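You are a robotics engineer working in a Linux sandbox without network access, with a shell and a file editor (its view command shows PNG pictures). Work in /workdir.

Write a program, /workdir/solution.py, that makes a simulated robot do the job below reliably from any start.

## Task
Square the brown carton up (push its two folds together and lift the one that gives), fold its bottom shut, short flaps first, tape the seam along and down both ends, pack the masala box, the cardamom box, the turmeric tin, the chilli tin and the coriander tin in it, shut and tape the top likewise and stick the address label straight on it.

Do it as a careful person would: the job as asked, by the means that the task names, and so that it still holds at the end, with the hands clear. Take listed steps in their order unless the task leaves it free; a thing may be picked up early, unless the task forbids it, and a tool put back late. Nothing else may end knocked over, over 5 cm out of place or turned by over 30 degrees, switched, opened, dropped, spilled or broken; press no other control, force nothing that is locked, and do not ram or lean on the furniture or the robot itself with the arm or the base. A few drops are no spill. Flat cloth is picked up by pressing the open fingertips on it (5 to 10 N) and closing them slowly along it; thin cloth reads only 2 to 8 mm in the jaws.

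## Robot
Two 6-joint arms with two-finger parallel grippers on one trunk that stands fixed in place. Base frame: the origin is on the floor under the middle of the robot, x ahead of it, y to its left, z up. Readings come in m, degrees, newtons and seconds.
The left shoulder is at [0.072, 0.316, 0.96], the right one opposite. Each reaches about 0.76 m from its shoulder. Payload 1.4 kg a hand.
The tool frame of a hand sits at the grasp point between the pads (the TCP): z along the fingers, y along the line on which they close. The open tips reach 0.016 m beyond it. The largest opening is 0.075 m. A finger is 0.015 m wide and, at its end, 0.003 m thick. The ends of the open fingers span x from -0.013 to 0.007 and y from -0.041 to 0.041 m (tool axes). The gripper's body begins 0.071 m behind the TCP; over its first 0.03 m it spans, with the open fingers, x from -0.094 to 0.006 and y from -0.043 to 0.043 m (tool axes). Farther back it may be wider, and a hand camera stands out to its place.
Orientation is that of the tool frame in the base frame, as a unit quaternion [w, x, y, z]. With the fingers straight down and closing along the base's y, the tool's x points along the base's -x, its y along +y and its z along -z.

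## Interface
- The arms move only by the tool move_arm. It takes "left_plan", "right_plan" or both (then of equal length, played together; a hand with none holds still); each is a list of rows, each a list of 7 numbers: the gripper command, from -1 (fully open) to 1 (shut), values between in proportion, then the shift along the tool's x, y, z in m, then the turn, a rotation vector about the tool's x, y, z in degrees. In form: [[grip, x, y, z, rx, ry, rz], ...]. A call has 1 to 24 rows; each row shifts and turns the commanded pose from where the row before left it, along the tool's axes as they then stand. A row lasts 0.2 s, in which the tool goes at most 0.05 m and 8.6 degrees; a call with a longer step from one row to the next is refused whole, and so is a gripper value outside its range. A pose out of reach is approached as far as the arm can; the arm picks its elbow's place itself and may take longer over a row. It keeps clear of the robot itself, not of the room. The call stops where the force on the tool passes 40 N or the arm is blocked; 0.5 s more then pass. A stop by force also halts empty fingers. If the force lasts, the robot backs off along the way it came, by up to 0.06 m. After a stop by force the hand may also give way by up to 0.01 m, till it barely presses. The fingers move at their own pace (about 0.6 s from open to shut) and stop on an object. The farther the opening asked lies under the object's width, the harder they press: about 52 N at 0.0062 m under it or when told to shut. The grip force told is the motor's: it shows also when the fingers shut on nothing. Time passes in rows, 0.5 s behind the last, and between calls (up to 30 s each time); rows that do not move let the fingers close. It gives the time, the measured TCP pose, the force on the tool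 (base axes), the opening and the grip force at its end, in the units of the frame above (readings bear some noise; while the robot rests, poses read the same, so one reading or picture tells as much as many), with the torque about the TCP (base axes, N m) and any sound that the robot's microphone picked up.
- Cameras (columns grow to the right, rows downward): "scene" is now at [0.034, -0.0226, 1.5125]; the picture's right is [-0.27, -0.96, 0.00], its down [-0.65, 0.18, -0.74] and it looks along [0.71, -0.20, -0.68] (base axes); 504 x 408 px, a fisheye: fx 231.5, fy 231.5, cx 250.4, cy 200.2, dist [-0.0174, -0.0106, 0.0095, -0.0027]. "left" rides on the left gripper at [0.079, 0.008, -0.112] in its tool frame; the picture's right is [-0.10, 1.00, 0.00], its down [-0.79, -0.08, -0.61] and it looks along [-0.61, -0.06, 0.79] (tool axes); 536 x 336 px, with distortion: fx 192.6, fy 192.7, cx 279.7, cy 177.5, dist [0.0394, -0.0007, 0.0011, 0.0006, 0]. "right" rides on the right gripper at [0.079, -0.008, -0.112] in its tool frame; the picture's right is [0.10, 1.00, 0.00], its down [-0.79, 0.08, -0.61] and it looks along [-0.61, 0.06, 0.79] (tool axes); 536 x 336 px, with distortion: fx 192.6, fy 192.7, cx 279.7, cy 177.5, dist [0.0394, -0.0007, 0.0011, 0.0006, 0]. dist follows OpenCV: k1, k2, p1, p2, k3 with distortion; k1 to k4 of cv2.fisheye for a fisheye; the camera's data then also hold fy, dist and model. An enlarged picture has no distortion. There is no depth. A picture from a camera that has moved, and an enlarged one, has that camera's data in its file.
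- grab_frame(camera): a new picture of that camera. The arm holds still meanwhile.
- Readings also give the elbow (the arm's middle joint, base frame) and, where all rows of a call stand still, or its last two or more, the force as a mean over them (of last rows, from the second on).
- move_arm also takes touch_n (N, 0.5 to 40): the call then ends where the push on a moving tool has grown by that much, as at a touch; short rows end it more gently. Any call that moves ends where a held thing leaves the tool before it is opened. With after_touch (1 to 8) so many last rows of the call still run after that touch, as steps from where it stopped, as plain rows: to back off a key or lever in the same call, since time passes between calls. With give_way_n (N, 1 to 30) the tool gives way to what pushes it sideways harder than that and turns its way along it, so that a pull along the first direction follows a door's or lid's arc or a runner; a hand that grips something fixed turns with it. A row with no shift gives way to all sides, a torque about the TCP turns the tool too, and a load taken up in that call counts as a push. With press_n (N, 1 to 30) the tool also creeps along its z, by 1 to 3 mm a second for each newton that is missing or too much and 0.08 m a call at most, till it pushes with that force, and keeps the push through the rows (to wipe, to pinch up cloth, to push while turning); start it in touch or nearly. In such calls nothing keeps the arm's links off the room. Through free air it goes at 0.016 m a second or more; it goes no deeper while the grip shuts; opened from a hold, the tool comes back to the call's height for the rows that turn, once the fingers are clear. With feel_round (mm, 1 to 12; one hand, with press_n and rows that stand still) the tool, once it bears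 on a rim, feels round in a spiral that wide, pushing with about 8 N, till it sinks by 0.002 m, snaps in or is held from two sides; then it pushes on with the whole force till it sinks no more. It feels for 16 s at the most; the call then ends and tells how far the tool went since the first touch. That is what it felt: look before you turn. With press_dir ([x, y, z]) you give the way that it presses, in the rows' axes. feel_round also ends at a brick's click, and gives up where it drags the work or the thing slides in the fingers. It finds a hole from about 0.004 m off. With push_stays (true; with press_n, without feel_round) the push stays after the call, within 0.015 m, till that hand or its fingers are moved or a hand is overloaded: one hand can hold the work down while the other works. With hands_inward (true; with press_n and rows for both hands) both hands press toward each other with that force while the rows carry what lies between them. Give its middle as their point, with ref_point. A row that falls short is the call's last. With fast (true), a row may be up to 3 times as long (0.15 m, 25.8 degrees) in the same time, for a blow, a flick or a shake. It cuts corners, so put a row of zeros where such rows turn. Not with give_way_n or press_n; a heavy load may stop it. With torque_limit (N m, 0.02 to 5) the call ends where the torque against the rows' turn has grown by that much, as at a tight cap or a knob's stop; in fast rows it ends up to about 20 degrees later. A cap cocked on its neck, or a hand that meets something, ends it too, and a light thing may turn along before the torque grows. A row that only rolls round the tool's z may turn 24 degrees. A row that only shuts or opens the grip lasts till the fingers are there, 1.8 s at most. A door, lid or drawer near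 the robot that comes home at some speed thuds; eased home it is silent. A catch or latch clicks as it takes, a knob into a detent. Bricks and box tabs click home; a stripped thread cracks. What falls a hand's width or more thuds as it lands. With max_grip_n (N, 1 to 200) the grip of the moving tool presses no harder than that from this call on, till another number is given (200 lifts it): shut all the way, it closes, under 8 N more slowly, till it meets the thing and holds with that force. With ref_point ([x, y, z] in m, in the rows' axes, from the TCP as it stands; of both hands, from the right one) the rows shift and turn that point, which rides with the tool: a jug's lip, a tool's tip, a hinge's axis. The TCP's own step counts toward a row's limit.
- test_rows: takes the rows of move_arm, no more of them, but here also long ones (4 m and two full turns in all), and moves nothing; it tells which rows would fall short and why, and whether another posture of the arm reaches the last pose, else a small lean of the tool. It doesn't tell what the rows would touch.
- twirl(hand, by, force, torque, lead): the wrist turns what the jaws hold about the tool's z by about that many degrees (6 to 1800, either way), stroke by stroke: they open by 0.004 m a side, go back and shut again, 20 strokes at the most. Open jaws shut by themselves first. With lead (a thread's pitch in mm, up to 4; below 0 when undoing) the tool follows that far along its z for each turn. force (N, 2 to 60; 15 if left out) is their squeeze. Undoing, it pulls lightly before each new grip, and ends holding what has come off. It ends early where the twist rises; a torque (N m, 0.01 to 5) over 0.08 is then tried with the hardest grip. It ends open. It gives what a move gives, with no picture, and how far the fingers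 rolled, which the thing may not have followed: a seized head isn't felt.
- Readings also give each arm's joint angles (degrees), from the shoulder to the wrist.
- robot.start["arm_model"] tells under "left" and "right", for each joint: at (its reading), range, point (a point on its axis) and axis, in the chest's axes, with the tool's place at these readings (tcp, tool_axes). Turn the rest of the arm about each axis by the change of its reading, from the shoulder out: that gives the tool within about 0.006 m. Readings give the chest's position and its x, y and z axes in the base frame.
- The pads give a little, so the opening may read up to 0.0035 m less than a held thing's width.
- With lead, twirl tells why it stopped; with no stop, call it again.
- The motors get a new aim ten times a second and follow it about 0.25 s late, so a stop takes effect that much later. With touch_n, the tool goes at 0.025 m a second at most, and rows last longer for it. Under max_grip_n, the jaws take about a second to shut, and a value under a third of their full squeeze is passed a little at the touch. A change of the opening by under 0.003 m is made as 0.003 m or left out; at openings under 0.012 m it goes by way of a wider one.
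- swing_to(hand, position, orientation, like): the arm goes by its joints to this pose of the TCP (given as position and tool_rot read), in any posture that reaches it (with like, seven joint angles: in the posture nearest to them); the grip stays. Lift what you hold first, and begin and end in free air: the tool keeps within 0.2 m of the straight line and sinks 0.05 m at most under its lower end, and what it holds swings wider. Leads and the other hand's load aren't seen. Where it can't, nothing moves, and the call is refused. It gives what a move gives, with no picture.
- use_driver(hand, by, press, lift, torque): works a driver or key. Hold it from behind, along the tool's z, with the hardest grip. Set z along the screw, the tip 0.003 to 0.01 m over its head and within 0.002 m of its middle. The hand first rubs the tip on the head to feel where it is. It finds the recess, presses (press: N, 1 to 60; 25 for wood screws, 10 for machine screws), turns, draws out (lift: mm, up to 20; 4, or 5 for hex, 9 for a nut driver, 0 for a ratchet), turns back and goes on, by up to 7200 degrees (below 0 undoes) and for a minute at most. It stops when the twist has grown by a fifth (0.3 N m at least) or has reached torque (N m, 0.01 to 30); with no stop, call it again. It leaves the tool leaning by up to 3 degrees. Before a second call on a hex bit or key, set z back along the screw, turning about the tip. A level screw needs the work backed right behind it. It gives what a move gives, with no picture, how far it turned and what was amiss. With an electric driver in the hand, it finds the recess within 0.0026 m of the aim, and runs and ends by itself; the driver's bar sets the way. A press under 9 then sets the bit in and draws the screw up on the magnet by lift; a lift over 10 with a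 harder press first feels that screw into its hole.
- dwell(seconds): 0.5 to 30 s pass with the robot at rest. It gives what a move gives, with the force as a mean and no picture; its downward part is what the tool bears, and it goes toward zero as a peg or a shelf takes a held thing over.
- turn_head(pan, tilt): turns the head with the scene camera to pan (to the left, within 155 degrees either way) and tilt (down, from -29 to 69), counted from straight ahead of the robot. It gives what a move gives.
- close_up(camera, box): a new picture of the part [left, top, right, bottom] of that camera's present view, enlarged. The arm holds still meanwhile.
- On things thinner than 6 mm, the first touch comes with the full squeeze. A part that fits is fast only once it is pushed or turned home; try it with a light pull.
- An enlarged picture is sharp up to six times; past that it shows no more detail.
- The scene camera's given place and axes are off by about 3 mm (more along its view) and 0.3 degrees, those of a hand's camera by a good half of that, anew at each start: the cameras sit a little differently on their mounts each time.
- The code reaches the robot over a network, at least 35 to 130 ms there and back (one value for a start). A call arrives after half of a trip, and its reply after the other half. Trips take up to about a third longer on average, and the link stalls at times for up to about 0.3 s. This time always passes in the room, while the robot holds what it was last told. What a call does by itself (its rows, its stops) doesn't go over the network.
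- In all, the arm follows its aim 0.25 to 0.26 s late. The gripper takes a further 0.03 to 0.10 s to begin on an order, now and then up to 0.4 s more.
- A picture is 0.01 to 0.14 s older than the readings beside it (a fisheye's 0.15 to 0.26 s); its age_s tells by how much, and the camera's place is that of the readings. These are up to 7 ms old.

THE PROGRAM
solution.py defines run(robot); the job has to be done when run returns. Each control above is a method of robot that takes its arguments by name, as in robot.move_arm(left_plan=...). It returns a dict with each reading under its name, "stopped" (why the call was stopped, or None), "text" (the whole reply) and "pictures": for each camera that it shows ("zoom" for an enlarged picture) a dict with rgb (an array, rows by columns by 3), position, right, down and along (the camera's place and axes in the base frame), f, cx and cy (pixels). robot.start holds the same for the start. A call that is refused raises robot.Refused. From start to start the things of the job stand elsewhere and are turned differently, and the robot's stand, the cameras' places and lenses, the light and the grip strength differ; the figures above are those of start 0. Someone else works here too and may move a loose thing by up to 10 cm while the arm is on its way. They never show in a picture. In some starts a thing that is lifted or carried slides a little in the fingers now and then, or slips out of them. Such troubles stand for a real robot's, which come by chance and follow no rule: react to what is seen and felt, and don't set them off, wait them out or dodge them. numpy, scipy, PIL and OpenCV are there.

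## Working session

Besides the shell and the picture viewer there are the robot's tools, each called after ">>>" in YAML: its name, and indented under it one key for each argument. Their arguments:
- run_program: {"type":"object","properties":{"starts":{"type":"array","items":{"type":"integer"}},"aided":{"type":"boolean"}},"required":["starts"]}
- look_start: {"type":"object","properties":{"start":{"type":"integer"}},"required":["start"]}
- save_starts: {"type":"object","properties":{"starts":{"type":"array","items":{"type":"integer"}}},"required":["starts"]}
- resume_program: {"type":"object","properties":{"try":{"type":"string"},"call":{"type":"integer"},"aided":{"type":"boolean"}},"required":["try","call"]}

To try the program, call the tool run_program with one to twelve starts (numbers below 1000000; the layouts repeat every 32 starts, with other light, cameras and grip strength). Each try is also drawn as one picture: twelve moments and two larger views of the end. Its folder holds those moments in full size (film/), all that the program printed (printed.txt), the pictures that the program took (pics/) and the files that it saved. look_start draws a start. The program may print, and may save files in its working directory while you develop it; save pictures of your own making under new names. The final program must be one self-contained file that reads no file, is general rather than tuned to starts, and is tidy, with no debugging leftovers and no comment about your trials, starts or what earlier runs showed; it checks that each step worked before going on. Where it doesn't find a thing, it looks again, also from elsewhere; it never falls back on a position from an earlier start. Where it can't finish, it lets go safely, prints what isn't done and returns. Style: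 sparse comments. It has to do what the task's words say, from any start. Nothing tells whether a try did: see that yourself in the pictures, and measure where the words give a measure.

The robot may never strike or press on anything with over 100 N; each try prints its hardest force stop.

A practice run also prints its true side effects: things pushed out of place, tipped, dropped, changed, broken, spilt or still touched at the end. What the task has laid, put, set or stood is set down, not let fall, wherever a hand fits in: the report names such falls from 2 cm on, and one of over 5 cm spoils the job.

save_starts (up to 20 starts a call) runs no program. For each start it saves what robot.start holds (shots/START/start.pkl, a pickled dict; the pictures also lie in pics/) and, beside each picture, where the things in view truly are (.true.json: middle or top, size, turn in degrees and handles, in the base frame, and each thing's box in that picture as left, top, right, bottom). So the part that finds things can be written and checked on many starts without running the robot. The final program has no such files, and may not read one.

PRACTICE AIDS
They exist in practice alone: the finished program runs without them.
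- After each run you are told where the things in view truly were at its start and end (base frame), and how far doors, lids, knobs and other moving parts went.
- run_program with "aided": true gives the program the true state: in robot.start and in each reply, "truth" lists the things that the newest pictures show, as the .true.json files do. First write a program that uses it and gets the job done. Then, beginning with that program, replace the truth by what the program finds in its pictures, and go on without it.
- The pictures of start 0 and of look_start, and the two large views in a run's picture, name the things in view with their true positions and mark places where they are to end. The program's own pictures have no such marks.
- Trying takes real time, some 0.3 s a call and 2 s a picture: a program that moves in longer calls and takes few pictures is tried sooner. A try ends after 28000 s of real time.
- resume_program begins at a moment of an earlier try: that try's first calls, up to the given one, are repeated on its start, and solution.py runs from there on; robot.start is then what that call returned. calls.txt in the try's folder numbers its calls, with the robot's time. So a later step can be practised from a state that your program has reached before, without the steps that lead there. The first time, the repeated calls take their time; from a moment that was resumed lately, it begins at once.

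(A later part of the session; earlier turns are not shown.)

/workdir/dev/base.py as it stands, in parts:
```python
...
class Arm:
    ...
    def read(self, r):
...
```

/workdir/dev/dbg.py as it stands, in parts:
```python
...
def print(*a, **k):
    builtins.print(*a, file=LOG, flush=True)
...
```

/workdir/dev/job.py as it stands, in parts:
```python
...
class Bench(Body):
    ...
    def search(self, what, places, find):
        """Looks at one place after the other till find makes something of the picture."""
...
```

```bash
cd /workdir/dev; a=$(grep -n 'class Folder' job.py | cut -d: -f1); b=$(grep -n 'class Packer' job.py | cut -d: -f1); sed -n "$((a-25)),${b}p" job.py | grep -v "#D$"
```

```text
            self.make_room()
            self.see_gun()
        return len(self.gun) == 3 and np.linalg.norm(self.gun[:2] - goal[:2]) < 0.018 * slack and abs(wrap(self.gun[2] - goal[2])) < 8 * slack

    def bring_gun(self, goal, slack=1):
        if not self.gun_at(goal, slack):
            self.until(partial(self.gun_at, goal, slack), 'the tape gun is not in its place', self.move_gun, goal, tries=10)

    def park_gun(self):
        self.park = self.parking()
        self.bring_gun(self.park)


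UPSIDE_RIM, RIM = TABLE + HEIGHT + FLAP, TABLE + HEIGHT + 0.002
CLAMP_FORCE = 10
WIDE_LOOKS = (((0.45, 0.04), 90), ((0.45, 0.04), 125))


def flap_hold(yaw, pitch):
    """The right hand on a flap that leads off toward yaw, pitched down."""
    F = yawed(yaw) @ rot(Y, pitch)
    z = F @ yawed(35) @ X
    return tool(z, np.cross(z, F[:, 2]))


class Folder(Gunner):
    """Stands the carton up, folds its flaps and turns it over."""

    def see_box(self, rim, flaps, near=None, span=45):
        near = vec(*self.box.c[:2], self.box.yaw) if near is None else np.array(near)
        for _ in range(2):
            pose = self.search('the carton', ((near[:2] + (0.04, 0), 75), (near[:2], 115)),
                               lambda pic: find_box(pic.ignore(self.whole, self.drawings), near, rim, flaps, span))
            if np.linalg.norm(pose[:2] - near[:2]) < 0.07:
                break
            near[:2] = pose[:2]
        self.note_box(pose, rim)

    def restore(self, flaps):
        """Finds the carton after an upset and, if it has been shoved, brings it back."""
        self.see_box(self.box.c[2], flaps, (*self.box.c[:2], BENCH[2]), 90)
        if abs(self.flaps[2:]).max() < 12:
            self.true_tube(flaps, 2)
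        else:
            self.into_reach()

    def on_box(self, step, *args):
        self.persist(step, *args, review=lambda: self.restore(self.flaps))

    def box_at(self, pose, within, degrees):
        return np.linalg.norm(self.box.c[:2] - pose[:2]) < within and abs(wrap(self.box.yaw - pose[2], 180)) < degrees

    def note_box(self, pose, rim):
        self.box, self.shear, self.flaps = Box(*pose[:3], rim), pose[3], pose[4:]
        self.blocks['carton'] = self.box.block(FLAP * sincos(min(abs(self.flaps)))[1], 0.01 - 2 * FLAP * sincos(np.clip(min(self.flaps), -42, 0))[0])

    def stands(self):
        """Tells whether the tube stands; if not, it notes where it lies."""
        def find(pic):
            score = carton_score(pic.ignore(self.whole, self.drawings)) * pic.free
            standing, lying = find_box(pic, vec(*BENCH), UPSIDE_RIM, (0, 0, 0, 0), 90), find_tube(pic, self.tube)
            worth = [-np.inf if standing is None else pic.total(score, box_shape(standing, UPSIDE_RIM)),
                     -np.inf if lying is None else pic.total(score, tube_shape(lying))]
            return None if max(worth) < 0 else (worth[0] > worth[1], standing, lying)

        stands, standing, lying = self.search('the carton', WIDE_LOOKS, find)
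        if stands:
            self.note_box(standing, UPSIDE_RIM)
        else:
            self.see_tube(lying)
        return stands

    def take_flap(self, edge, yaw, pitch):
        R, hold, lying = self.R, flap_hold(yaw, pitch), pitch < 60
        g = edge + 0.014 * (yawed(yaw) @ X if lying else -Z)
        self.travel({R: (g - (0.055 if lying else 0.08) * hold[:, 2], hold, opening(0.05))})
        self.settle(R, within=0.003)
        self.go(R, g + 0.008 * lying * Z, step=0.012)
        self.move({R: [(g + h * lying * pitch / 22 * Z, hold, grip) for h, grip in ((0.013, 0.4), (0.019, 0.9), (0.021, 1))]}, max_grip_n=200, rest=2)
        if not 0.0008 < R.gap < 0.008:
            raise Upset('the flap was missed')
        return g

    def stand_up(self, edge, yaw, end):
        """Takes the lying carton by the edge of its upper flap and raises it till it hangs over end."""
        def room(pitch):
            hold = flap_hold(yaw, pitch)
            return self.room(self.R, self.R.chain.ik(edge + 0.008 * Z - 0.03 * hold[:, 2], hold)[0], 0.05, ignore=('carton',))[0]

        low = next((a for a in range(22, 40, 3) if room(a) > 0.014), 40)
        g = self.take_flap(edge, yaw, low)
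        top = max(g[2] + 0.07, end[2] + 0.04)
        steps = ((0.1, g[2] + 0.013 + low / 1000, low + 2), (0.35, (g[2] + 2 * top) / 3, max(low + 2, 32)), (0.6, top, 48), (0.85, top, 68), (1, end[2] + 0.012, 88))
        self.move({self.R: [(lifted(g + (end - g) * s, z), flap_hold(yaw + (-25 - yaw) * s, pitch)) for s, z, pitch in steps]}, step=0.016, turn=5)

    def set_down(self, edge, yaw):
        """Sets the hanging carton down with the held flap's edge there, facing yaw."""
        R, hold = self.R, flap_hold(yaw, 88)
        self.go(R, edge + 0.012 * Z, hold, step=0.016, turn=6)
        self.settle(R, within=0.004)
        self.go(R, edge - 0.016 * Z, step=0.008, touch_n=22, strict=False)
        self.go(R, grip=opening(0.04))
        self.blocks['carton'] = Box(*BENCH, edge[2]).block(0, 0.01)
        self.go(R, R.cp - 0.075 * hold[:, 2])
        self.rest()

    def raise_tube(self):
        s, c = sincos(self.tube[3])
        edge = vec(*self.tube[:2], TABLE + 0.002) + yawed(self.tube[2]) @ vec(-HEIGHT / 2 - FLAP, 0.085 - WIDTH * c, WIDTH * s)
        goal = Box(*BENCH, UPSIDE_RIM)
        self.stand_up(edge, self.tube[2], vec(0.44, 0.01, UPSIDE_RIM + FLAP))
        self.set_down(goal.at(-0.01, -WIDTH / 2, FLAP), heading(-goal.n))

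    def stand_tube(self):
        self.see_tube(self.tube)
        for _ in range(4):
            if self.tube[3] < 65:
                self.square()
            self.attempt(self.raise_tube)
            if self.stands():
                return
        raise Failed('the carton could not be stood up')

    def fetch_box(self):
        """Carries the standing carton back to its place by one of its flaps."""
        def flaps(box, shear):
            across = yawed(-shear) @ box.n
            return [(box.at(h=FLAP) + s * half, heading(s * out)) for s in (1, -1)
                    for half, out in ((across * WIDTH / 2, box.n), (box.t * LENGTH / 2, np.cross(Z, across)))]

        def lean(edge, yaw):
            Q = self.R.leant(edge, flap_hold(yaw, 88), 1)
            return np.linalg.norm(turn_between(Q, flap_hold(yaw, 88))) + 90 * (self.R.margin(edge, Q) < 0)

        now, goal = flaps(self.box, self.shear), flaps(Box(*BENCH, self.box.c[2]), self.shear)
        ways = [(a, b) for i, a in enumerate(now) for b in goal[i % 2::2] if i % 2 == 0 or max(self.flaps[:2]) < 12]
        start, end = min(ways, key=lambda w: lean(*w[0]) + lean(*w[1]) + abs(wrap(w[0][1] - w[1][1])) / 30)
        if lean(*start) + lean(*end) > 35:
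            raise Failed('the carton is out of reach')
        grip = self.take_flap(*start, 88)
        self.move({self.R: [(grip + 0.026 * Z,), ((grip + end[0]) / 2 + 0.019 * Z, flap_hold(start[1] + wrap(end[1] - start[1]) / 2, 88))]}, step=0.016, turn=6)
        self.set_down(*end)

    def shear_back(self):
        """Holds both long flaps, carries the tube to its place and bends it a little past square."""
        L, R = self.L, self.R
        rim, past = self.box.c[2], np.clip(0.9 * self.shear + 9 * np.sign(self.shear), -35, 35) * (abs(self.shear) > 2.5)
        now, goal = vec(*self.box.c[:2], self.box.yaw, self.shear), vec(*BENCH, -past)

        def holds(pose, back=0.0, gap=0.0):
            box = Box(*pose[:3], rim + FLAP - 0.016)
            half = (WIDTH / 2 + 0.001) * yawed(-pose[3]) @ box.n
            hands = {L: (box.c + half, tool(-Z - 0.6 * box.t - 0.1 * box.n, box.t)), R: (box.c - half, flap_hold(box.yaw - 270, 95))}
            return {a: (p - back * Q[:, 2], Q, opening(gap)) for a, (p, Q) in hands.items()}

        self.travel(holds(now, 0.072, 0.052))
        self.settle(L, R, within=0.003)
        self.play(holds(now, 0, 0.052), step=0.014)
        self.play(holds(now), max_grip_n=200)
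        if not all(0.0008 < a.gap < 0.008 for a in (L, R)):
            raise Upset('a flap was missed')
        self.play(*(holds(now + (goal - now) * s) for s in (0.25, 0.5, 0.75, 1)), step=0.012, turn=4, rest=3)
        self.play(holds((*BENCH, 0)), step=0.012, rest=1)
        self.play(holds((*BENCH, 0), 0, 0.035))
        self.blocks['carton'] = Box(*BENCH, rim).block(FLAP, 0.01)
        self.play(holds((*BENCH, 0), 0.072, 0.035))

    def true_tube(self, flaps, slack=1):
        """A little shear may stay: the short flaps take it out as they go in."""
        for k in range(6):
            if abs(self.shear) < 3.5 * slack + 3 * k and self.box_at(BENCH, 0.02 * slack, 6 * slack):
                return
            self.attempt(self.shear_back if self.box_at(BENCH, 0.07, 28) else self.fetch_box)
            self.see_box(self.box.c[2], flaps, BENCH, 90)
        if abs(self.shear) > 20 or not self.box_at(BENCH, 0.04 * slack, 12 * slack):
            raise Failed('the carton does not stay square and in its place')

    def crease(self, k):
        """Pinches a flap and tips it in. A mere push would shear the empty tube flat or slide it away."""
        box, side, arm = self.box, (-1) ** k, self.R if k < 2 else self.L
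        wall = Box(*box.at(side * LENGTH / 2)[:2], box.yaw - self.shear, UPSIDE_RIM)

        def hold(angle, back=0.0, gap=0.0):
            s, c = sincos(angle)
            along = c * Z - s * side * (wall.t if k < 2 else box.n)
            if k < 2:
                p, Q = wall.at(0, 0.005) + 0.062 * along, tool(np.interp(angle, (0, 55), (0.95, 0.7)) * wall.n - along, -wall.n)
            else:
                p, Q = box.at(0.088, side * WIDTH / 2) + 0.058 * along, tool(-box.t - 0.33 * along, -along)
            return p - 0.004 * Z - back * Q[:, 2], Q, opening(gap)

        self.travel({arm: hold(self.flaps[k], 0.09, 0.052)})
        self.settle(arm, within=0.003)
        self.go(arm, *hold(self.flaps[k], 0, 0.052), step=0.014)
        self.go(arm, grip=1, max_grip_n=200)
        if not 0.0008 < arm.gap < 0.008:
            raise Upset('a flap was missed')
        self.move({arm: [hold(a) for a in np.linspace(self.flaps[k], 57, 5)[1:]]}, turn=5, rest=1)
        self.move({arm: [hold(42), hold(30)]}, turn=5)
        self.go(arm, *hold(28, 0, 0.035))
        self.go(arm, *hold(25, 0.09, 0.035))

    def creased(self, k, flaps, tries):
        self.flaps[k] = 0
        for _ in range(tries):
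            self.attempt(self.crease, k)
            self.see_box(UPSIDE_RIM, flaps)
            if self.flaps[k] > 12:
                return True
            self.restore(flaps)

    def crease_flaps(self):
        self.true_tube((0, 0, 0, 0), 3)
        if not (self.creased(0, (20, 0, 0, 0), 3) and self.creased(1, (20, 20, 0, 0), 3)):
            raise Failed('the short flaps do not fold')
        self.true_tube((20, 20, 0, 0))

    def flap_pose(self, arm, short, angle, face=1, force=0.0):
        """The shut fingertips on the flap of that arm's side, from outside (face 1) or from inside."""
        t, n = self.box.t, self.box.n
        inward = -arm.side * (t if short else n)
        aside = np.interp(angle, (0, 45), (0, 0.035)) * (arm.side > 0 and self.box.c[2] == RIM)
        hinge = self.box.c - (inward * LENGTH / 2 + 0.012 * n if short else inward * WIDTH / 2 + aside * t)
        if short and arm.side > 0:
            R = tool(-Z + np.interp(angle, (30, 120), (0.7, 0.45)) * inward, t)
        elif short:
            R = tool(-Z + np.interp(angle, (-30, 0, 120), (0.95, 0.75, 0.45)) * n, -n)
        else:
            R = tool(-Z + (0.8 * inward - 0.7 * t if arm.side > 0 else 0.6 * inward - 0.1 * t), t)
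        s, c = sincos(angle)
        along, normal = s * inward + c * Z, face * (s * Z - c * inward)
        tip = hinge + 0.054 * along + 0.006 * normal
        if face * angle < 0:
            tip = hinge + FLAP * along - 0.02 * Z - 0.006 * face * inward
        return fingertip(arm, tip, arm.leant(tip - 0.016 * R[:, 2], R, 2), -force * normal)

    def bar_pose(self, h):
        """The slanted back of the right fingers level over both short flaps."""
        R = rot(self.box.t, -5) @ tool(-Z - 0.79 * self.box.t, -self.box.t)
        return self.box.at(-0.058, -0.027, h) - R @ vec(-0.005, 0, 0.016), R, 1

    def reach_flaps(self, arms, short, angle, face=1):
        goal = {a: self.flap_pose(a, short, angle, face) for a in arms}
        over = {a: lifted(p, self.box.c[2] + 0.125) for a, (p, _, _) in goal.items()}
        self.travel({a: (over[a], a.leant(over[a], goal[a][1]), 1) for a in arms})
        self.settle(*arms, within=0.006)
        self.move({a: [goal[a]] for a in arms}, step=0.02)
        self.settle(*arms, within=0.005)

    def sweep(self, arms, short, start, end, face=1, force=0.0):
        angles = np.linspace(start, end, 2 + int(abs(end - start) / 15))[1:]
        self.move({a: [self.flap_pose(a, short, k, face, force) for k in angles] for a in arms}, step=0.016, rest=int(force > 0))

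    def rise(self, *arms):
        self.move({a: [(p := lifted(a.cp, self.box.c[2] + 0.125), a.leant(p, a.cR))] for a in arms})

    def fold_short(self):
        arms, start = (self.L, self.R), np.clip(min(self.flaps[:2]) - 22, -65, 3)
        self.reach_flaps(arms, True, start)
        self.sweep(arms, True, start, 125, force=2)
        self.sweep(arms, True, 125, 50)
        self.rise(*arms)

    def press_home(self, *arms):
        """A finger that has missed its flap meets nothing at the rim."""
        self.sweep(arms, False, 75, 93, force=10)
        if not all(a.p[2] - a.cp[2] > 0.007 for a in arms):
            self.sweep(arms, False, 93, 35)
            self.rise(*arms)
            raise Upset('a long flap has not gone home')

    def press_long(self):
        """Presses both long flaps home and lets them spring back."""
        arms = (self.L, self.R)
        self.press_home(*arms)
        self.sweep(arms, False, 93, 35)
        self.rise(*arms)
        self.blocks['carton'] = self.box.block(0.055, 0.01)
        self.rest()
        self.see_box(self.box.c[2], (90, 90, 50, 50))
        if abs(self.flaps[2:] - 50).max() > 30:
            raise Upset('a long flap has stayed open')

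    def nip(self, end):
        """Squeezes a short flap flat against the inside of its wall, so that it springs back level."""
        R, Q = self.R, tool(-Z + 0.35 * self.box.n, -self.box.n)

        def straddle(h, gap=0.075, off=0.026):
            p = self.box.at(end * (LENGTH / 2 + 0.002 + off - gap / 2), -0.005, h) - 0.016 * Q[:, 2]
            return p, R.leant(p, Q, 3), opening(gap)

        self.travel({R: straddle(0.11)})
        self.go(R, *straddle(0.055))
        self.settle(R, within=0.003)
        for way in ((-0.014,), (-0.028, 0.066, 0.013), (-0.042, 0.06, 0.002)):
            self.go(R, *straddle(*way), step=0.012)
            if np.linalg.norm((R.p - R.cp) * (1, 1, 2)) > 0.03:
                self.go(R, *straddle(0.11), step=0.012)
                raise Upset('the fingers have caught on the rim')
        self.move({R: [straddle(-0.042, gap, 0) for gap in (0.045, 0.03, 0.018, 0.012)]}, max_grip_n=200, rest=2, strict=False)
< truncated lines 301-428 >
...      self.attempt(self.steer_box, np.array(goal), self.box_at(goal, min(within, 0.03), 90) and suits())
            self.see_box(self.box.c[2], flaps, (*self.box.c[:2], goal[2]), 90)
        if not self.box_at(goal, 1.6 * within, 1.6 * degrees):
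            raise Failed('the carton could not be slid into its place')

    def make_room(self):
        """Slides the carton away from the fallen gun."""
        if self.box is not None and self.box.c[1] < 0.07:
            self.place_box((0.41, 0.125, self.box.yaw), 0.03, 20)
            return True

    def clamp(self, centre, yaw, roll, force=0.0, off=0.0):
        """The open left fingertips and the shut right ones on the long walls, rolled with the carton."""
        n = yawed(yaw - 90) @ X
        left, right = (centre + s * (WIDTH / 2 + 0.0015 + off) * n for s in (1, -1))
        Rl, Rr = tool(rot(n, roll - 82) @ -Z - n, -n), tool(rot(n, roll - 58) @ -Z + n, n) @ rot(Z, -90)
        return {self.L: (*self.L.loaded(left - Rl @ (0.005, 0, 0.016), Rl, (-force * n, left)), opening(0.066)),
                self.R: (*self.R.loaded(right - Rr @ (0, 0, 0.017), Rr, (force * n, right)), 1)}

    def roll_over(self):
        """Takes the carton between the hands and lays it on its far end, the open side toward the robot."""
        self.place_box((BENCH[0] + 0.01, BENCH[1], 154), 0.03, 13)
        box, yaw = self.box, 168
        ahead, n = -yawed(yaw) @ X, yawed(yaw - 90) @ X
        middle, foot = box.at(h=-0.002 - HEIGHT / 2), vec(max(0.325, self.edge + 0.025), 0.035, TABLE)

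        def rolled(angle):
            return foot + rot(n, angle) @ ((FLAP + HEIGHT / 2) * Z - (LENGTH / 2 + 0.002) * ahead)

        self.travel(self.clamp(middle, box.yaw, 0, 0, 0.04))
        self.play(self.clamp(middle, box.yaw, 0, 0, 0.02), step=0.02)
        self.settle(self.L, self.R)
        self.play(*(self.clamp(middle, box.yaw, 0, *k) for k in ((1, -0.003), (CLAMP_FORCE, 0))), step=0.006, turn=2, rest=1)
        for s, h in ((0, 0.048), (0.25, 0.07), (0.5, 0.083), (0.75, 0.083), (1, 0.06)):
            aloft = lifted(middle + (rolled(70) - middle) * s, middle[2] + h), box.yaw + (yaw - box.yaw) * s, 70 * s
            self.play(self.clamp(*aloft, CLAMP_FORCE), step=0.012, turn=4)
            if np.linalg.norm(self.L.tip - self.R.tip) < WIDTH - 0.018:
                self.play(self.clamp(*aloft, 0, 0.05), step=0.012)
                raise Upset('the carton has slipped from between the hands')
        self.play(*(self.clamp(rolled(a), yaw, a, CLAMP_FORCE) for a in (70, 80, 90)), step=0.012, turn=4)
        self.play(*(self.clamp(rolled(90), yaw, 85, 0, off) for off in (0.025, 0.045)), step=0.012)
        self.note_upended(vec(*(foot + (FLAP + HEIGHT) / 2 * ahead)[:2], yaw - 180))

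    def note_upended(self, pose):
        self.lying, self.blocks['carton'] = pose, [slab(pose, (FLAP + HEIGHT, WIDTH + 0.005, LENGTH + 0.005))]

    def stand_upright(self):
        goal = Box(*BENCH, RIM)
        edge = lifted(self.lying, TABLE + LENGTH + 0.002) - yawed(self.lying[2]) @ X * (FLAP + HEIGHT) / 2
        self.stand_up(edge, self.lying[2], goal.at(-LENGTH / 2, 0, FLAP + 0.02))
        self.set_down(goal.at(-LENGTH / 2, 0, FLAP), heading(-goal.t))

    def posture(self, pic):
        """The outline is much the same in all three postures; the top is taped, plain or open."""
        pic.ignore(self.whole, self.drawings)
        shut, lying = find_box(pic, vec(*BENCH), UPSIDE_RIM, (90, 90, 90, 90), 90), find_upended(pic, vec(self.edge + 0.14, 0.02, -12))
        if shut is not None and np.median(tape_along(pic, shut, UPSIDE_RIM)) > 0.12:
            self.note_box(shut, UPSIDE_RIM)
            return 'upside down'
        if lying is not None and evenly_lit(pic, placed([CORNERS * (0.15, 0.12, 0)], lying, TABLE + LENGTH)):
            self.note_upended(lying)
            return 'on end'
        if (upright := find_box(pic, vec(*BENCH), RIM, (0, 0, 0, 0), 90)) is not None:
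            self.note_box(upright, RIM)
            return 'upright'

    def turn_over(self):
        posture = 'upside down'
        for _ in range(8):
            self.attempt(self.stand_upright if posture == 'on end' else self.roll_over)
            posture = self.search('the carton', WIDE_LOOKS, self.posture)
            if posture == 'upright':
                return
        raise Failed('the carton could not be turned over')

    def bend_out(self, arms, short, start):
        """Bending a flap far also softens its crease."""
        self.sweep(arms, short, start, -77, -1, 1)
        self.settle(*arms, within=0.008)
        for a in arms:
            a.untrim()
        self.sweep(arms, short, -77, -10, -1)

    def spread_long(self):
        arms = (self.L, self.R)
        self.reach_flaps(arms, False, 22, -1)
        self.bend_out(arms, False, 22)
        self.rise(*arms)
        self.blocks['carton'] = self.box.block(0.07, 0.11)

    def spread_far(self):
        """Pushed apart, the short flaps keep the carton in its place, but only the far one gives way."""
        L, R = arms = self.L, self.R
        self.reach_flaps(arms, True, 22, -1)
        self.sweep(arms, True, 22, -88, -1, 1)
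        self.play(*({L: self.flap_pose(L, True, 22 * k - 88, -1), R: (R.cp + k * (0.024 * Z + 0.004 * self.box.t),)} for k in range(1, 5)), step=0.025)
        self.rise(*arms)

    def spread_near(self):
        """The right finger holds the carton by its far wall meanwhile."""
        L, R = self.L, self.R
        wall, Q, _ = self.flap_pose(R, True, 0, -1)
        inside = wall + 0.08 * self.box.t
        self.travel({R: (inside + 0.055 * Z, Q, 1)})
        self.settle(R, within=0.004)
        self.move({R: [(inside - 0.075 * Z,), (wall - 0.075 * Z,)]}, step=0.018)
        self.reach_flaps((L,), True, 22, -1)
        self.bend_out((L,), True, 22)
        self.rise(L, R)

    def see_open(self, flaps):
        self.see_box(RIM, flaps)
        self.place_box(BENCH, 0.06, 16)

    def is_spread(self):
        self.see_open((-38, -38, -38, -38))
        return self.flaps[0] < -32

    def spread_flaps(self):
        self.true_tube((0, 0, 0, 0))
        self.on_box(self.spread_long)
        self.on_box(self.spread_far)
        self.until(self.is_spread, 'the flaps do not stay open', self.spread_near)


TAPING = ((0.435, 0.008, 152.0), (0.43, 0.0, 147.0), (0.423, -0.008, 142.0))
WALL, OVER, TAIL = LENGTH / 2 + 0.014, 0.012, -0.04


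class Taper(Folder):
    """Steers the gun's roller in the seam's plane: s along the seam, h over the top, with the handle leant ahead."""

    def gun_pose(self, s, h, lean, along=0.0, onto=0.0):
        box, (sin, cos) = self.box, sincos(lean)
        G = np.column_stack([-Z * cos - box.t * sin, Z * sin - box.t * cos, -box.n])
        r = box.at(*(self.shift + (s, 0.0008 * abs(along), h)))
        return self.R.loaded(r + G @ (self.grip[0] - ROLLER), G @ self.grip[1], (along * box.t - onto * Z, r), (5 * Z, r - G @ (0.12, -0.05, 0)))

    def roll(self, *way, step=0.01):
        self.move({self.R: [self.gun_pose(*w) for w in way]}, step=step, turn=4, rest=1, strict=False)
        at = self.box.local(self.on_gun(ROLLER)) - self.shift
        self.R.trim = self.R.trim - 0.5 * at[1] * self.box.n
        return at

    def hover(self, s, h, lean):
        at = self.roll((s, h, lean), step=0.015)
        self.R.trim = self.R.trim - (at[0] - s) * self.box.t - 0.6 * (at[2] - h) * Z

    def sight_roller(self):
        """The arm bends, so the roller is not where its readings put it. A touch on the table and a look tell where it is."""
        R, box = self.R, self.box
        self.shift = vec(0, -0.16, TABLE + OVER - box.c[2])
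        self.travel({R: self.gun_pose(-0.06, 0.04, 0)})
        self.check_grip()
        self.roll((-0.06, 0.025, 0))
        self.move({R: [self.gun_pose(-0.06, -0.035, 0)]}, step=0.004, touch_n=7, strict=False)
        high = np.clip(TABLE + OVER - self.on_gun(ROLLER)[2] - 0.002, -0.02, 0.02)
        self.roll((-0.06, 0.04, 0))
        read, strip = self.on_gun(ROLLER), self.on_gun(STRIP)
        pic = self.look(read + 0.04 * Z, 60).ignore(self.whole, self.drawings)
        pic.free *= pic.mask([read + CORNERS * 0.085]) > pic.mask(box_shape((*box.c[:2], box.yaw, 0, *self.flaps), box.c[2]))
        tape = 2 * np.clip(pic.warm / 0.1 - 0.5, 0, 1) * pic.coloured(-25, 65, 0) - 1
        off = pic.fit(tape, lambda x: [strip + x], [(a, b, high) for a in (-0.015, 0, 0.015) for b in (-0.015, 0, 0.015)], (0.004, 0.004, 0), 3)
        if pic.share(tape, [strip + off]) < 0.2 or np.linalg.norm(off) > 0.045:
            raise Upset('the roller is not to be seen')
        self.shift = -box.local(box.c + off)

    def check_grip(self):
        if self.gun_slid():
            raise Upset('the tape gun has slid in the fingers')

    def pin(self, at, R, gap, force, above, brace=False):
        """Presses down on the carton and, to brace it, a little toward its far end."""
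        L, p, t = self.L, at - 0.014 * R[:, 2], self.box.t
        self.travel({L: (p + above * Z, R, opening(gap))})
        self.settle(L)
        push = 0.3 * force * Z + brace * t
        for _ in range(4):
            self.move({L: [L.loaded(p, R, (-push, p))]}, step=0.01, rest=2)
            if L.force[2] > force - 3 and (L.force @ t > 1 or not brace):
                break
            push += min(0.8 * (force - L.force[2]), 8) * Z + brace * np.clip(0.6 * (4 - L.force @ t), 0, 3) * t

    def unpin(self, aside):
        self.go(self.L, self.L.p + 0.055 * Z + aside, self.L.R, step=0.015)

    def is_shut(self):
        self.see_box(self.box.c[2], (90, 90, 90, 90))
        raised = flaps_raised(self.picture, (*self.box.c[:2], self.box.yaw), self.box.c[2])
        return max(raised) < 0.3

    def hold_shut(self):
        """The open left hand presses both long flaps down."""
        before = vec(*self.box.c[:2], self.box.yaw)
        for aside in (0, -0.009, 0.009):
            self.pin(self.box.at(0.06, aside, 0.006), tool(-Z - 0.6 * self.box.t, self.box.t), 0.075, 24, 0.08, True)
            shut = self.is_shut()
            if not self.box_at(before, 0.025, 8):
                raise Upset('the carton has slid away')
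            if shut:
                return
            self.unpin(0.03 * Z)
        raise Upset('the long flaps cannot be held down')

    def start_tape(self):
        """Rolls up the far end and over its edge. The tape rips off its roll if it has taken."""
        self.travel({self.R: self.gun_pose(-0.15, 0.02, 0)})
        self.check_grip()
        for aside in (0, 0.011, -0.022):
            self.shift[1] += aside
            self.roll((-0.15, 0.02, 0), (-0.15, -0.028, 0), step=0.015)
            self.hover(-0.15, TAIL, 0)
            self.heard = []
            self.roll((-WALL, TAIL, 0, 9, -1))
            wall = self.roll((-WALL, -0.028, 0, 9, -1))[0]
            self.roll((-WALL, -0.014, 0, 9, -2), (-WALL, -0.008, 0, 1, -1))
            self.roll((-WALL, 0.022, 5, 0, -1))
            if 'rip' in self.heard:
                self.shift[0] += np.clip(wall + WALL - 0.028, 0, 0.02)
                self.heard = []
                return self.land_roller()
        raise Upset('the tape does not take')

    def land_roller(self):
        """Sets the roller on the top right at its edge: the tape tears if the roller skips much of it."""
        edge = np.interp(self.box.c[2], (RIM, UPSIDE_RIM), (-0.105, -0.111))
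        self.hover(edge - 0.009, 0.024, 12)
        for s in edge + vec(0, 0.011, 0.022):
            self.roll((s, 0.022, 12))
            if (high := self.roll((s, OVER, 12, 1, 7))[2] - OVER) > -0.007:
                self.shift[2] += high
                return
            self.roll((-WALL, 0.024, 12))
        raise Upset('the roller does not find the top')

    def press_on(self, s, lean):
        at = self.roll((s, OVER, lean, 1, 7))
        if at[0] < s - 0.04 or abs(at[1]) > 0.025:
            raise Upset('the roller has left the seam')
        return at

    def end_tape(self):
        """Rolls on till the roller drops over the near edge, then down that end, and tips the gun back till its blade cuts."""
        self.shift[2] += self.press_on(0.065, 54)[2] - OVER
        top = self.press_on(0.08, 54)[2]
        for s in np.arange(0.089, 0.16, 0.009):
            if (at := self.press_on(s, 54))[2] < top - 0.0045:
                break
        self.shift[0] += 0.7 * (at[0] - WALL)
        h = -0.016
        at = self.roll((WALL, h, 54, -7, 1))
        whole = 'snap' not in self.heard
        for _ in range(4):
            if at[2] > TAIL + 0.007:
                h += max(TAIL + 0.003 - at[2], -0.016)
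                at = self.roll((WALL, h, 54, -7, 1))
        self.heard = []
        for lean in range(54, 13, -5):
            self.roll((WALL, h, lean, -1.5))
            if 'snap' in self.heard:
                break
        self.tape_ran = whole and 'snap' in self.heard
        self.roll((0.145, TAIL, lean), (0.145, 0.05, 10), step=0.015)

    def card_room(self, box):
        return outside(box.at(-0.209, 0, 0.065), *self.blocks['card'][0]) - 0.06

    def has_room_to_tape(self):
        """The gun's roll starts close to the card, and its handle ends close to the left shoulder."""
        return self.card_room(self.box) > -0.015 and np.linalg.norm((self.box.at(0.36) - self.L.chain.base)[:2]) > 0.11

    def place_to_tape(self):
        goal = next((k for k in TAPING if self.card_room(Box(*k, self.box.c[2])) > 0.015), TAPING[-1])
        self.place_box(goal, 0.03, 6, self.has_room_to_tape)

    def lay_tape(self):
        self.tape_ran = False
        if self.gun_room([self.park])[0] < 0.2:
            self.place_to_tape()
        self.bring_gun(self.park)
        self.place_to_tape()
        self.take_gun(TAPE_GRIP)
        self.sight_roller()
        self.hold_shut()
        box = self.box
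        self.start_tape()
        self.press_on(-0.05, 15)
        self.unpin(0.02 * box.t)
        self.pin(box.at(0, 0.06, 0.004), tool(-Z - 1.4 * box.n - 0.55 * box.t, -Z), 0.04, 20, 0.03)
        self.press_on(0.02, 34)
        self.end_tape()
        self.unpin(0.03 * box.n)
        self.rest(self.L)
        self.lay_gun(self.park)

    def taped(self):
        shut = self.is_shut()
        box, pic = self.box, self.picture
        richer = tape_along(pic, (*box.c[:2], box.yaw), box.c[2])
        tail, *sides = [pic.share(pic.sat - pic.hue / 60, [box.at(LENGTH / 2, w, -0.034) + CORNERS * (0, 0.016, 0.012) @ yawed(-box.yaw)]) for w in (0, -0.052, 0.052)]
        return shut and self.tape_ran and min(richer) > max(0.08, 0.45 * np.median(richer)) and tail - np.mean(sides) > 0.06

    def tape_seam(self):
        self.until(self.taped, 'the seam is not taped', self.lay_tape, tries=6)


PACKET_SLOTS = ((-0.057, -0.033, 22), (-0.057, 0.033, 22))
TIN_SLOTS = ((0.074, -0.033, 3), (0.074, 0.033, 3), (0.019, 0, 15))


class Packer(Taper):
```

```bash
cd /workdir; cat > /tmp/mine.py <<'EOF'
import glob,re,numpy as np
rows=[]
for f in sorted(glob.glob('/workdir/runs/1[3-5]*/log.txt')):
    L=open(f).read().split('\n')
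    card=None
    for l in L:
        if l.startswith('table'):
            card=re.findall(r'\[([^\]]*)\]',l)[1].split()
    box=None; stage='bot'; cur=None
    for l in L:
        if l.startswith('== turn_over') or l.startswith('== pack') or l.startswith('== shut_top'): stage='top'
        m=re.match(r'seen box (-?\d+),(-?\d+) (\d+),',l)
        if m: box=tuple(map(int,m.groups()))
        if l.startswith('roll -50,12'):
            cur=dict(run=f.split('/')[-2],stage=stage,box=box,card=card and card[0],lean=0,meet=0,up=''); rows.append(cur)
        if cur:
            m=re.search(r'left (forearm|upper arm|elbow) leant on something, up to (\d+)',l)
            if m: cur['lean']=max(cur['lean'],int(m.group(2)))
            if 'meet the other arm' in l: cur['meet']+=1
            if l.startswith('UPSET'): cur['up']=l[15:50]
            if l.startswith('AGAIN'): cur['up']+=' AGAIN'; cur=None
            elif l.startswith('== '): cur=None
print(len(rows))
for r in sorted(rows,key=lambda r:r['box'][2]):
    x,y,a=r['box']; 
    p=np.array([x,y])/1000+0.3*np.array([np.cos(np.radians(a)),np.sin(np.radians(a))])
    if r['box'][2]<146 or r['lean'] or r['meet'] or r['up']:
        print(r['run'],r['stage'],r['box'],r['card'],p.round(3),'lean',r['lean'],'meet',r['meet'],r['up'])
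EOF
python3 /tmp/mine.py
```

```text
227
158_start426 bot (445, 0, 137) 0.576 [0.226 0.205] lean 15 meet 5 the roller has left the seam AGAIN
158_start426 bot (446, 2, 138) 0.576 [0.223 0.203] lean 14 meet 2 the roller has left the seam AGAIN
158_start426 bot (448, 3, 139) 0.576 [0.222 0.2  ] lean 11 meet 0  AGAIN
158_start426 top (424, -6, 139) 0.576 [0.198 0.191] lean 0 meet 0 
158_start426 bot (438, -7, 140) 0.576 [0.208 0.186] lean 10 meet 1 
133_start138 bot (426, -5, 144) 0.576 [0.183 0.171] lean 0 meet 0  AGAIN
140_start134 top (452, -10, 144) 0.624 [0.209 0.166] lean 0 meet 0 
151_start198 top (453, 2, 145) 0.624 [0.207 0.174] lean 0 meet 0 
152_start236 top (424, 2, 146) 0.748 [0.175 0.17 ] lean 0 meet 0 right hand out of reach, approached
155_start417 top (441, 9, 147) 0.672 [0.189 0.172] lean 0 meet 0  AGAIN
140_start136 bot (423, -14, 148) 0.688 [0.169 0.145] lean 0 meet 0 right hand out of reach, approached
150_start160 bot (437, 4, 148) 0.768 [0.183 0.163] lean 0 meet 0  AGAIN
133_start117 bot (433, 7, 149) 0.663 [0.176 0.162] lean 0 meet 0  AGAIN
140_start141 bot (439, 1, 149) 0.796 [0.182 0.156] lean 0 meet 0  AGAIN
153_start249 top (437, 8, 149) 0.748 [0.18  0.163] lean 0 meet 0 right hand out of reach, approached
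133_start112 bot (447, 20, 150) 0.788 [0.187 0.17 ] lean 0 meet 0  AGAIN
133_start138 bot (432, 5, 150) 0.576 [0.172 0.155] lean 0 meet 0  AGAIN
137_start128 bot (445, 2, 150) 0.766 [0.185 0.152] lean 0 meet 0  AGAIN
140_start158 bot (437, 5, 150) 0.664 [0.177 0.155] lean 0 meet 0 right hand out of reach, approached
140_start158 top (441, 2, 150) 0.664 [0.181 0.152] lean 0 meet 0 right hand out of reach, approached
148_start144 bot (450, 12, 150) 0.788 [0.19  0.162] lean 0 meet 0  AGAIN
148_start173 bot (429, 11, 151) 0.796 [0.167 0.156] lean 0 meet 0  AGAIN
151_start222 bot (443, 19, 151) 0.664 [0.181 0.164] lean 0 meet 0 right hand out of reach, approached
152_start237 bot (438, 18, 151) 0.792 [0.176 0.163] lean 0 meet 0  AGAIN
152_start238 bot (436, 14, 151) 0.796 [0.174 0.159] lean 0 meet 0  AGAIN
137_start122 bot (435, 10, 152) 0.692 [0.17  0.151] lean 0 meet 0  AGAIN
133_start110 bot (452, 5, 153) 0.796 [0.185 0.141] lean 0 meet 0  AGAIN
151_start169 bot (437, 13, 153) 0.639 [0.17  0.149] lean 0 meet 0 stopped in row 8 (right hand): the 
133_start120 bot (444, 5, 154) 0.672 [0.174 0.137] lean 0 meet 0 right hand out of reach, approached
137_start121 top (434, 4, 154) 0.744 [0.164 0.136] lean 0 meet 0 right hand out of reach, approached
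152_start236 bot (424, 9, 154) 0.748 [0.154 0.141] lean 0 meet 0 right hand out of reach, approached
133_start119 bot (444, -9, 155) 0.644 [0.172 0.118] lean 0 meet 0  AGAIN
148_start153 bot (437, 4, 155) 0.744 [0.165 0.131] lean 0 meet 0 right hand out of reach, approached
151_start172 bot (429, 7, 155) 0.744 [0.157 0.134] lean 0 meet 0 right hand out of reach, approached
155_start414 bot (443, 8, 156) 0.664 [0.169 0.13 ] lean 0 meet 0 right hand out of reach, approached
133_start113 bot (431, 6, 157) 0.744 [0.155 0.123] lean 0 meet 0  AGAIN
148_start142 bot (435, 2, 158) 0.792 [0.157 0.114] lean 0 meet 0 the roller has left the seam AGAIN
```

```bash
cd /workdir/dev; a=$(grep -n 'def nip' job.py | cut -d: -f1); b=$(grep -n 'def make_room' job.py | tail -1 | cut -d: -f1); sed -n "$((a+17)),${b}p" job.py | grep -v "#D$"
```

```text
        self.move({R: [straddle(-0.042, gap, 0) for gap in (0.045, 0.03, 0.018, 0.012)]}, max_grip_n=200, rest=2, strict=False)
        self.go(R, grip=opening(0.005), rest=2, strict=False)
        doubled = R.gap > 0.0062
        self.move({R: [straddle(-0.04, 0.03, 0), straddle(-0.03, 0.05, 0.004), straddle(0.01), straddle(0.11)]}, step=0.02)
        if not doubled:
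            raise Upset('a short flap was missed')

    def push_long(self, arms, angle):
        start = np.clip(angle - 22, -65, 8)
        self.reach_flaps(arms, False, start)
        self.sweep(arms, False, start, 75, force=3)

    def fold_long(self):
        self.push_long((self.L, self.R), min(self.flaps[2:]))
        self.press_long()

    def tuck_short(self, flaps, mend):
        """Folds the short flaps in. If a finger misses, the other one shoves the carton."""
        for _ in range(4):
            before = vec(*self.box.c[:2], self.box.yaw)
            self.attempt(self.fold_short)
            self.see_box(self.box.c[2], flaps)
            if self.box_at(before, 0.02, 10) and self.flaps[0] > -8 and self.flaps[1] > 20:
                return
            mend()
        raise Failed('the short flaps do not fold')

    def shut_short(self):
        """The short flaps have to lie level, or they jam the long ones."""
        self.tuck_short((50, 50, 0, 0), lambda: self.true_tube((50, 50, 0, 0), 1.5))
        for end in (-1, 1):
            self.on_box(self.nip, end)
            self.on_box(self.rest)
            self.see_box(UPSIDE_RIM, (90, 90, 0, 0))
        self.true_tube((90, 90, 0, 0), 1.4)

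    def shut_bottom(self):
        if not self.creased(2, (90, 90, 0, 0), 2):
            self.shut_short()
            self.creased(2, (90, 90, 0, 0), 2)
        if self.flaps[2] < 12 or not self.creased(3, (90, 90, 25, 0), 4):
            raise Failed('the long flaps do not fold')
        self.on_box(self.fold_long)

    def into_reach(self):
        self.place_box((*BENCH[:2], 148), 0.06, 8)

    def shut_top(self):
        self.into_reach()
        self.tuck_short((15, 15, *self.flaps[2:]), self.into_reach)
        self.flaps[:2] = 65
        self.on_box(self.fold_long_over)

    def raise_long(self, end):
        """Pushes the spread long flaps upright, both at once: one alone would slide the carton away."""
        arms, start = (self.L, self.R), np.clip(min(self.flaps[2:]) - 20, -65, end)
        self.reach_flaps(arms, False, start)
        self.sweep(arms, False, start, 10, force=3)
        self.sweep(arms, False, 10, end)
        self.rise(self.R)

    def fold_far_over(self):
        """The goods stop the short flaps, so the right hand holds them down while the far flap goes over them."""
        L, R, start = self.L, self.R, -18
        self.raise_long(start)
        self.travel({R: self.bar_pose(0.1)})
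        self.move({R: [self.bar_pose(0.05)]})
        self.settle(R)
        self.move({R: [self.bar_pose(-0.013)]}, step=0.012, rest=1)
        self.sweep((L,), False, start, 54, force=3)
        self.move({R: [self.bar_pose(0.055)]}, step=0.025)
        self.move({R: [self.bar_pose(0.085), self.bar_pose(0.12)], L: [self.flap_pose(L, False, a, 1, 3) for a in (62, 75)]}, step=0.02)
        self.flaps[2:] = 50, start

    def fold_long_over(self):
        """The left hand holds the far flap down, and so the carton, while the right one folds the near flap."""
        if -20 < self.flaps[2] <= 30:
            self.spread_long()
            self.rest()
            self.see_box(RIM, (65, 65, -38, -38))
        self.into_reach()
        if self.flaps[2] > 30:
            self.push_long((self.L,), self.flaps[2])
        else:
            self.fold_far_over()
        self.press_home(self.L)
        self.blocks['carton'] = self.box.block(0.07, 0.01)
        self.push_long((self.R,), -30)
        self.press_long()

    def pinch_way(self, arm, tips, inward):
        """The best way to hold the shut fingers while their tip goes along these points on a wall."""
        ways = np.array([tool(-Z + k * inward + j * np.cross(Z, inward), yawed(a) @ X) for k in (0.5, 0.9) for j in (0, -0.7, 0.7) for a in range(0, 360, 30)])
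        q, margin = zip(*(arm.chain.ik(tip - 0.016 * ways[:, :, 2], ways) for tip in tips))
        room = np.minimum(self.room(arm, q[0], 0), self.room(arm, q[-1], 0, ignore=('carton',)))
        return ways[np.argmax(np.minimum(np.min(margin, axis=0), 20) + 1000 * np.minimum(room, 0.012))]

    def steer_box(self, goal, on_the_spot):
        """Slides the closed carton toward the goal between two fingertips. To turn it on the spot, they push near opposite corners."""
        now, rim = vec(*self.box.c[:2], self.box.yaw), self.box.c[2]
        by = vec(*(goal[:2] - now[:2]) * (not on_the_spot), np.clip(wrap(goal[2] - now[2], 180), -65, 65))
        across = 90 if on_the_spot else 90 * round((80 - now[2] - by[2] / 2) / 90)
        across += 180 * (sincos(now[2] + by[2] / 2 + across + 30)[0] < 0)
        half, lever, squeeze = (WIDTH if across % 180 else LENGTH) / 2, 0.075 * np.sign(by[2]) * on_the_spot, 0.6 if on_the_spot else 8

        def out(arm, s):
            return arm.side * yawed(now[2] + s * by[2] + across) @ X

        def tip(arm, s, off=0.0):
            return lifted(now + s * by, rim - 0.03) + (half + 0.003 + off) * out(arm, s) + lever * np.cross(Z, out(arm, s))

        hands = {a: self.pinch_way(a, [tip(a, 0, 0.02), tip(a, 0.5), tip(a, 1, 0.03)], -out(a, 0.5)) for a in (self.L, self.R)}

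        def pinch(s, off=0.0, force=0.0):
            return {a: fingertip(a, tip(a, s, off), R, -force * out(a, s)) for a, R in hands.items()}

        self.travel(pinch(0, 0.035))
        self.settle(self.L, self.R, within=0.004)
        self.play(pinch(0, 0, squeeze), step=0.012)
        self.play(*(pinch(s, 0, squeeze) for s in np.linspace(0, 1, 6)[1:]), step=0.012, rest=1)
        self.play(pinch(1, 0.035), step=0.018)
        self.note_box(vec(*(now + by), 0, *self.flaps), rim)

    def place_box(self, goal, within, degrees, suits=lambda: True):
        for _ in range(6):
            if self.box_at(goal, within, degrees) and suits():
                return
            flaps = self.flaps
            self.attempt(self.steer_box, np.array(goal), self.box_at(goal, min(within, 0.03), 90) and suits())
            self.see_box(self.box.c[2], flaps, (*self.box.c[:2], goal[2]), 90)
        if not self.box_at(goal, 1.6 * within, 1.6 * degrees):
            raise Failed('the carton could not be slid into its place')

    def make_room(self):
```

```bash
cd /workdir; cat >> /tmp/mine.py <<'EOF'
print()
for r in sorted(rows,key=lambda r:r['box'][0]):
    if r['card'] and float(r['card'])<0.63 or r['box'][0]<424: print(r['run'],r['stage'],r['box'],r['card'],'lean',r['lean'],'meet',r['meet'],r['up'])
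EOF
sed -i 's#runs/1\[3-5\]\*#runs/1[0-5]*#' /tmp/mine.py; python3 /tmp/mine.py | sed -n '/^$/,$p'; python3 /tmp/mine.py | grep -v "lean 0 meet 0" | head -30;  grep -v "^   T:" runs/158_start426/log.txt | sed -n '/== shut_top/,/AGAIN/p' | cut -c1-150; grep -n "UPSET lay_tape right hand out" -B3 runs/155_start414/log.txt runs/153_start249/log.txt runs/152_start236/log.txt| cut -c1-260
```

```text
151_start168 bot (419, 0, 154) 0.688 lean 0 meet 0 
140_start136 bot (423, -14, 148) 0.688 lean 0 meet 0 right hand out of reach, approached
158_start426 top (424, -6, 139) 0.576 lean 0 meet 0 
133_start138 bot (426, -5, 144) 0.576 lean 0 meet 0  AGAIN
150_start166 bot (428, 15, 151) 0.624 lean 0 meet 0 
133_start138 bot (432, 5, 150) 0.576 lean 0 meet 0  AGAIN
158_start426 bot (438, -7, 140) 0.576 lean 10 meet 1 
107_start106 bot (444, 36, 147) 0.58 lean 10 meet 0 
108_start106 top (444, 31, 157) 0.58 lean 0 meet 0 the roller has left the seam AGAIN
158_start426 bot (445, 0, 137) 0.576 lean 15 meet 5 the roller has left the seam AGAIN
151_start202 bot (446, -2, 147) 0.576 lean 0 meet 0 
152_start234 bot (446, 5, 150) 0.58 lean 0 meet 0 
158_start422 top (446, 8, 148) 0.62 lean 0 meet 0 
158_start426 bot (446, 2, 138) 0.576 lean 14 meet 2 the roller has left the seam AGAIN
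151_start198 bot (447, 4, 147) 0.624 lean 0 meet 0 
150_start166 top (448, -4, 147) 0.624 lean 0 meet 0 
158_start426 bot (448, 3, 139) 0.576 lean 11 meet 0  AGAIN
107_start106 bot (450, 31, 147) 0.58 lean 10 meet 1  AGAIN
152_start230 bot (450, 2, 152) 0.62 lean 0 meet 0 
140_start134 bot (452, 20, 149) 0.624 lean 0 meet 0 
140_start134 top (452, -10, 144) 0.624 lean 0 meet 0 
151_start198 top (453, 2, 145) 0.624 lean 0 meet 0 
158_start422 bot (454, -1, 152) 0.62 lean 0 meet 0 
108_start106 bot (462, 11, 147) 0.58 lean 0 meet 0 
238
158_start426 bot (445, 0, 137) 0.576 [0.226 0.205] lean 15 meet 5 the roller has left the seam AGAIN
158_start426 bot (446, 2, 138) 0.576 [0.223 0.203] lean 14 meet 2 the roller has left the seam AGAIN
158_start426 bot (448, 3, 139) 0.576 [0.222 0.2  ] lean 11 meet 0  AGAIN
158_start426 bot (438, -7, 140) 0.576 [0.208 0.186] lean 10 meet 1 
107_start106 bot (450, 31, 147) 0.58 [0.198 0.194] lean 10 meet 1  AGAIN
107_start106 bot (444, 36, 147) 0.58 [0.192 0.199] lean 10 meet 0 

158_start426 bot (438, -7, 140) 0.576 lean 10 meet 1 
107_start106 bot (444, 36, 147) 0.58 lean 10 meet 0 
158_start426 bot (445, 0, 137) 0.576 lean 15 meet 5 the roller has left the seam AGAIN
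158_start426 bot (446, 2, 138) 0.576 lean 14 meet 2 the roller has left the seam AGAIN
158_start426 bot (448, 3, 139) 0.576 lean 11 meet 0  AGAIN
107_start106 bot (450, 31, 147) 0.58 lean 10 meet 1  AGAIN
== shut_top @845 t=1721 cpu=133
   pinch l t1740 497,88,820 e 20,19,-13 F 9,12,5 gap 0.0
   pinch r t1740 399,-48,833 e -30,-21,-20 F -12,-14,6 gap 0.0
   steered l t1742 478,65,817 e 34,15,-16 F 10,11,6 gap 0.0
   steered r t1742 378,-69,832 e -21,-15,-19 F -2,-3,-1 gap 0.0
seen box 423,-8 142,0,90,90,61,40 err -4,-1 3.0 90
seen box 428,-9 140,0,90,90,61,44 err 1,-2 0.6 90
gun hover (array([-1., -1., -0.]), np.float64(0.6))
   gun r t1773 336,-226,768 e -1,1,1 F -1,-1,2 gap 21.8
same grip 0.96
roll -60,25 0 at -66,19,32 F 0,-1,-1 err 3,1,-1 true -67,-141,-60 
   [t=1786.6] STOP stopped in row 15 (right hand): the force on the tool changed by as much as was asked
touch -2 err 4,3,0 true -71,-129,-91
roll -60,40 0 at -66,9,45 F -1,0,-8 err 4,-1,-2 true -66,-153,-48 
sight 0,2,-2 0.79 err 4,-1,-5 true -66,-153,-50
   pin l t1804 378,70,856 e 29,12,20 F -3,-2,15 gap 74.4
seen box 428,-20 144,0,90,90,90,90 err 2,-2 0.4 89
raised [0.25 0.9 ]
   pin l t1818 370,48,856 e 29,11,21 F -5,0,15 gap 74.6
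seen box 423,-31 150,0,90,90,90,90 err 2,0 -0.1 90
raised [0.01 0.5 ]
UPSET lay_tape the carton has slid away
same grip 0.96
same grip 0.98
   laid r t1837 337,-230,768 e 1,-2,2 F -5,2,10 gap 21.8
seen box 423,-32 150,0,90,90,90,90 err 2,-1 0.0 90
raised [0.02 0.5 ]
taped [-0.01  0.05  0.03  0.02  0.13  0.04 -0.03] 0.01
AGAIN the seam is not taped
runs/155_start414/log.txt-162-same grip 0.96
runs/155_start414/log.txt-163-   laid r t766 334,-210,770 e -2,-2,4 F -1,0,2 gap 21.8
runs/155_start414/log.txt-164-   [t=767.6] right hand out of reach, approached as far as the arm can: row 1 (row 1: the arm can't take that pose from this posture; short by 0.0 m and 3.0 degrees)
runs/155_start414/log.txt:165:UPSET lay_tape right hand out of reach, approached as far as the arm can
--
runs/153_start249/log.txt-356-same grip 0.95
runs/153_start249/log.txt-357-   laid r t1490 335,-214,769 e 2,-2,3 F -1,1,2 gap 21.8
runs/153_start249/log.txt-358-   [t=1491.0] right hand out of reach, approached as far as the arm can: row 1 (row 1: the arm can't take that pose from this posture; short by 0.0 m and 3.0 degrees)
runs/153_start249/log.txt:359:UPSET lay_tape right hand out of reach, approached as far as the arm can
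--
runs/152_start236/log.txt-155-same grip 0.91
runs/152_start236/log.txt-156-   laid r t682 329,-222,767 e 0,-2,1 F 0,-1,1 gap 21.8
runs/152_start236/log.txt-157-   [t=683.8] right hand out of reach, approached as far as the arm can: row 1 (row 1: the arm can't take that pose from this posture; short by 0.0 m and 3.0 degrees)
runs/152_start236/log.txt:158:UPSET lay_tape right hand out of reach, approached as far as the arm can
--
runs/152_start236/log.txt-330-same grip 0.87
runs/152_start236/log.txt-331-   laid r t1313 331,-221,769 e 2,-1,3 F 0,0,2 gap 21.8
runs/152_start236/log.txt-332-   [t=1314.4] right hand out of reach, approached as far as the arm can: row 1 (row 1: the arm can't take that pose from this posture; short by 0.0 m and 3.0 degrees)
runs/152_start236/log.txt:333:UPSET lay_tape right hand out of reach, approached as far as the arm can
```

```bash
cd /workdir; for s in 106 138 170 202 234 426; do for d in runs/*_start$s; do echo "$d $(grep -h '^table' $d/log.txt 2>/dev/null| cut -c1-60) $(grep -h '^== \|^FAILED' $d/log.txt 2>/dev/null | tail -1)"; done; done; grep -h '^table' runs/1[3-5]*/log.txt | sed 's/.*\] \[ *\(0\.[0-9]*\) .*\] \[.*/\1/' | sort -n | uniq -c | head -20
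```

```text
runs/104_start106 table 0.193 [-0.756  0.656] [ 0.58  -0.284  0.164] [-1.7  2. FAILED take_label the label was missed
runs/105_start106 table 0.193 [-0.756  0.656] [ 0.58  -0.284  0.164] [-1.8  0. == take_label @25 t=37 cpu=3
runs/107_start106 table 0.193 [-0.756  0.656] [ 0.58  -0.284  0.168] [-1.6  0. FAILED shut_top right hand out of reach, approached as far as the arm can
runs/108_start106 table 0.193 [-0.756  0.656] [ 0.58  -0.284  0.164] [-1.9  0. FAILED tape_seam2 the seam is not taped
runs/129_start106 table 0.193 [-0.756  0.656] [ 0.58  -0.284  0.164] [-1.6 -0. 
runs/130_start106 table 0.193 [-0.756  0.656] [ 0.58  -0.284  0.164] [-1.6 -0. 
runs/131_start106 table 0.193 [-0.756  0.656] [ 0.58  -0.284  0.164] [-1.6 -0. 
runs/122_start138 table 0.193 [-0.752  0.648] [ 0.576 -0.28   0.164] [-3.1  1. FAILED tape_seam the seam is not taped
runs/130_start138 table 0.193 [-0.752  0.648] [ 0.576 -0.28   0.164] [-3.1  1. 
runs/133_start138 table 0.193 [-0.752  0.648] [ 0.576 -0.28   0.164] [-3.1  1. FAILED tape_seam the seam is not taped
runs/148_start170 table 0.193 [-0.744  0.648] [ 0.576 -0.28   0.164] [-6.1 -0. FAILED tape_seam the tape gun is not to be seen
runs/151_start202 table 0.193 [-0.744  0.648] [ 0.576 -0.28   0.164] [-3.   0. FAILED shut_top a long flap has not gone home
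runs/152_start234 table 0.197 [-0.748  0.652] [ 0.58  -0.28   0.164] [-1.8 -0. FAILED pack the cardamom box is not in its place in the carton
runs/158_start426 table 0.197 [-0.752  0.648] [ 0.576 -0.28   0.164] [-3.7  0. == stick_label @1126 t=2276 cpu=172
      5 0.576
      3 0.58
      2 0.62
      3 0.624
      1 0.639
      5 0.64
      2 0.644
      1 0.648
      1 0.654
      1 0.658
      2 0.66
      1 0.663
      5 0.664
      9 0.668
      3 0.672
      4 0.676
      4 0.68
      5 0.684
      4 0.688
     10 0.692
```

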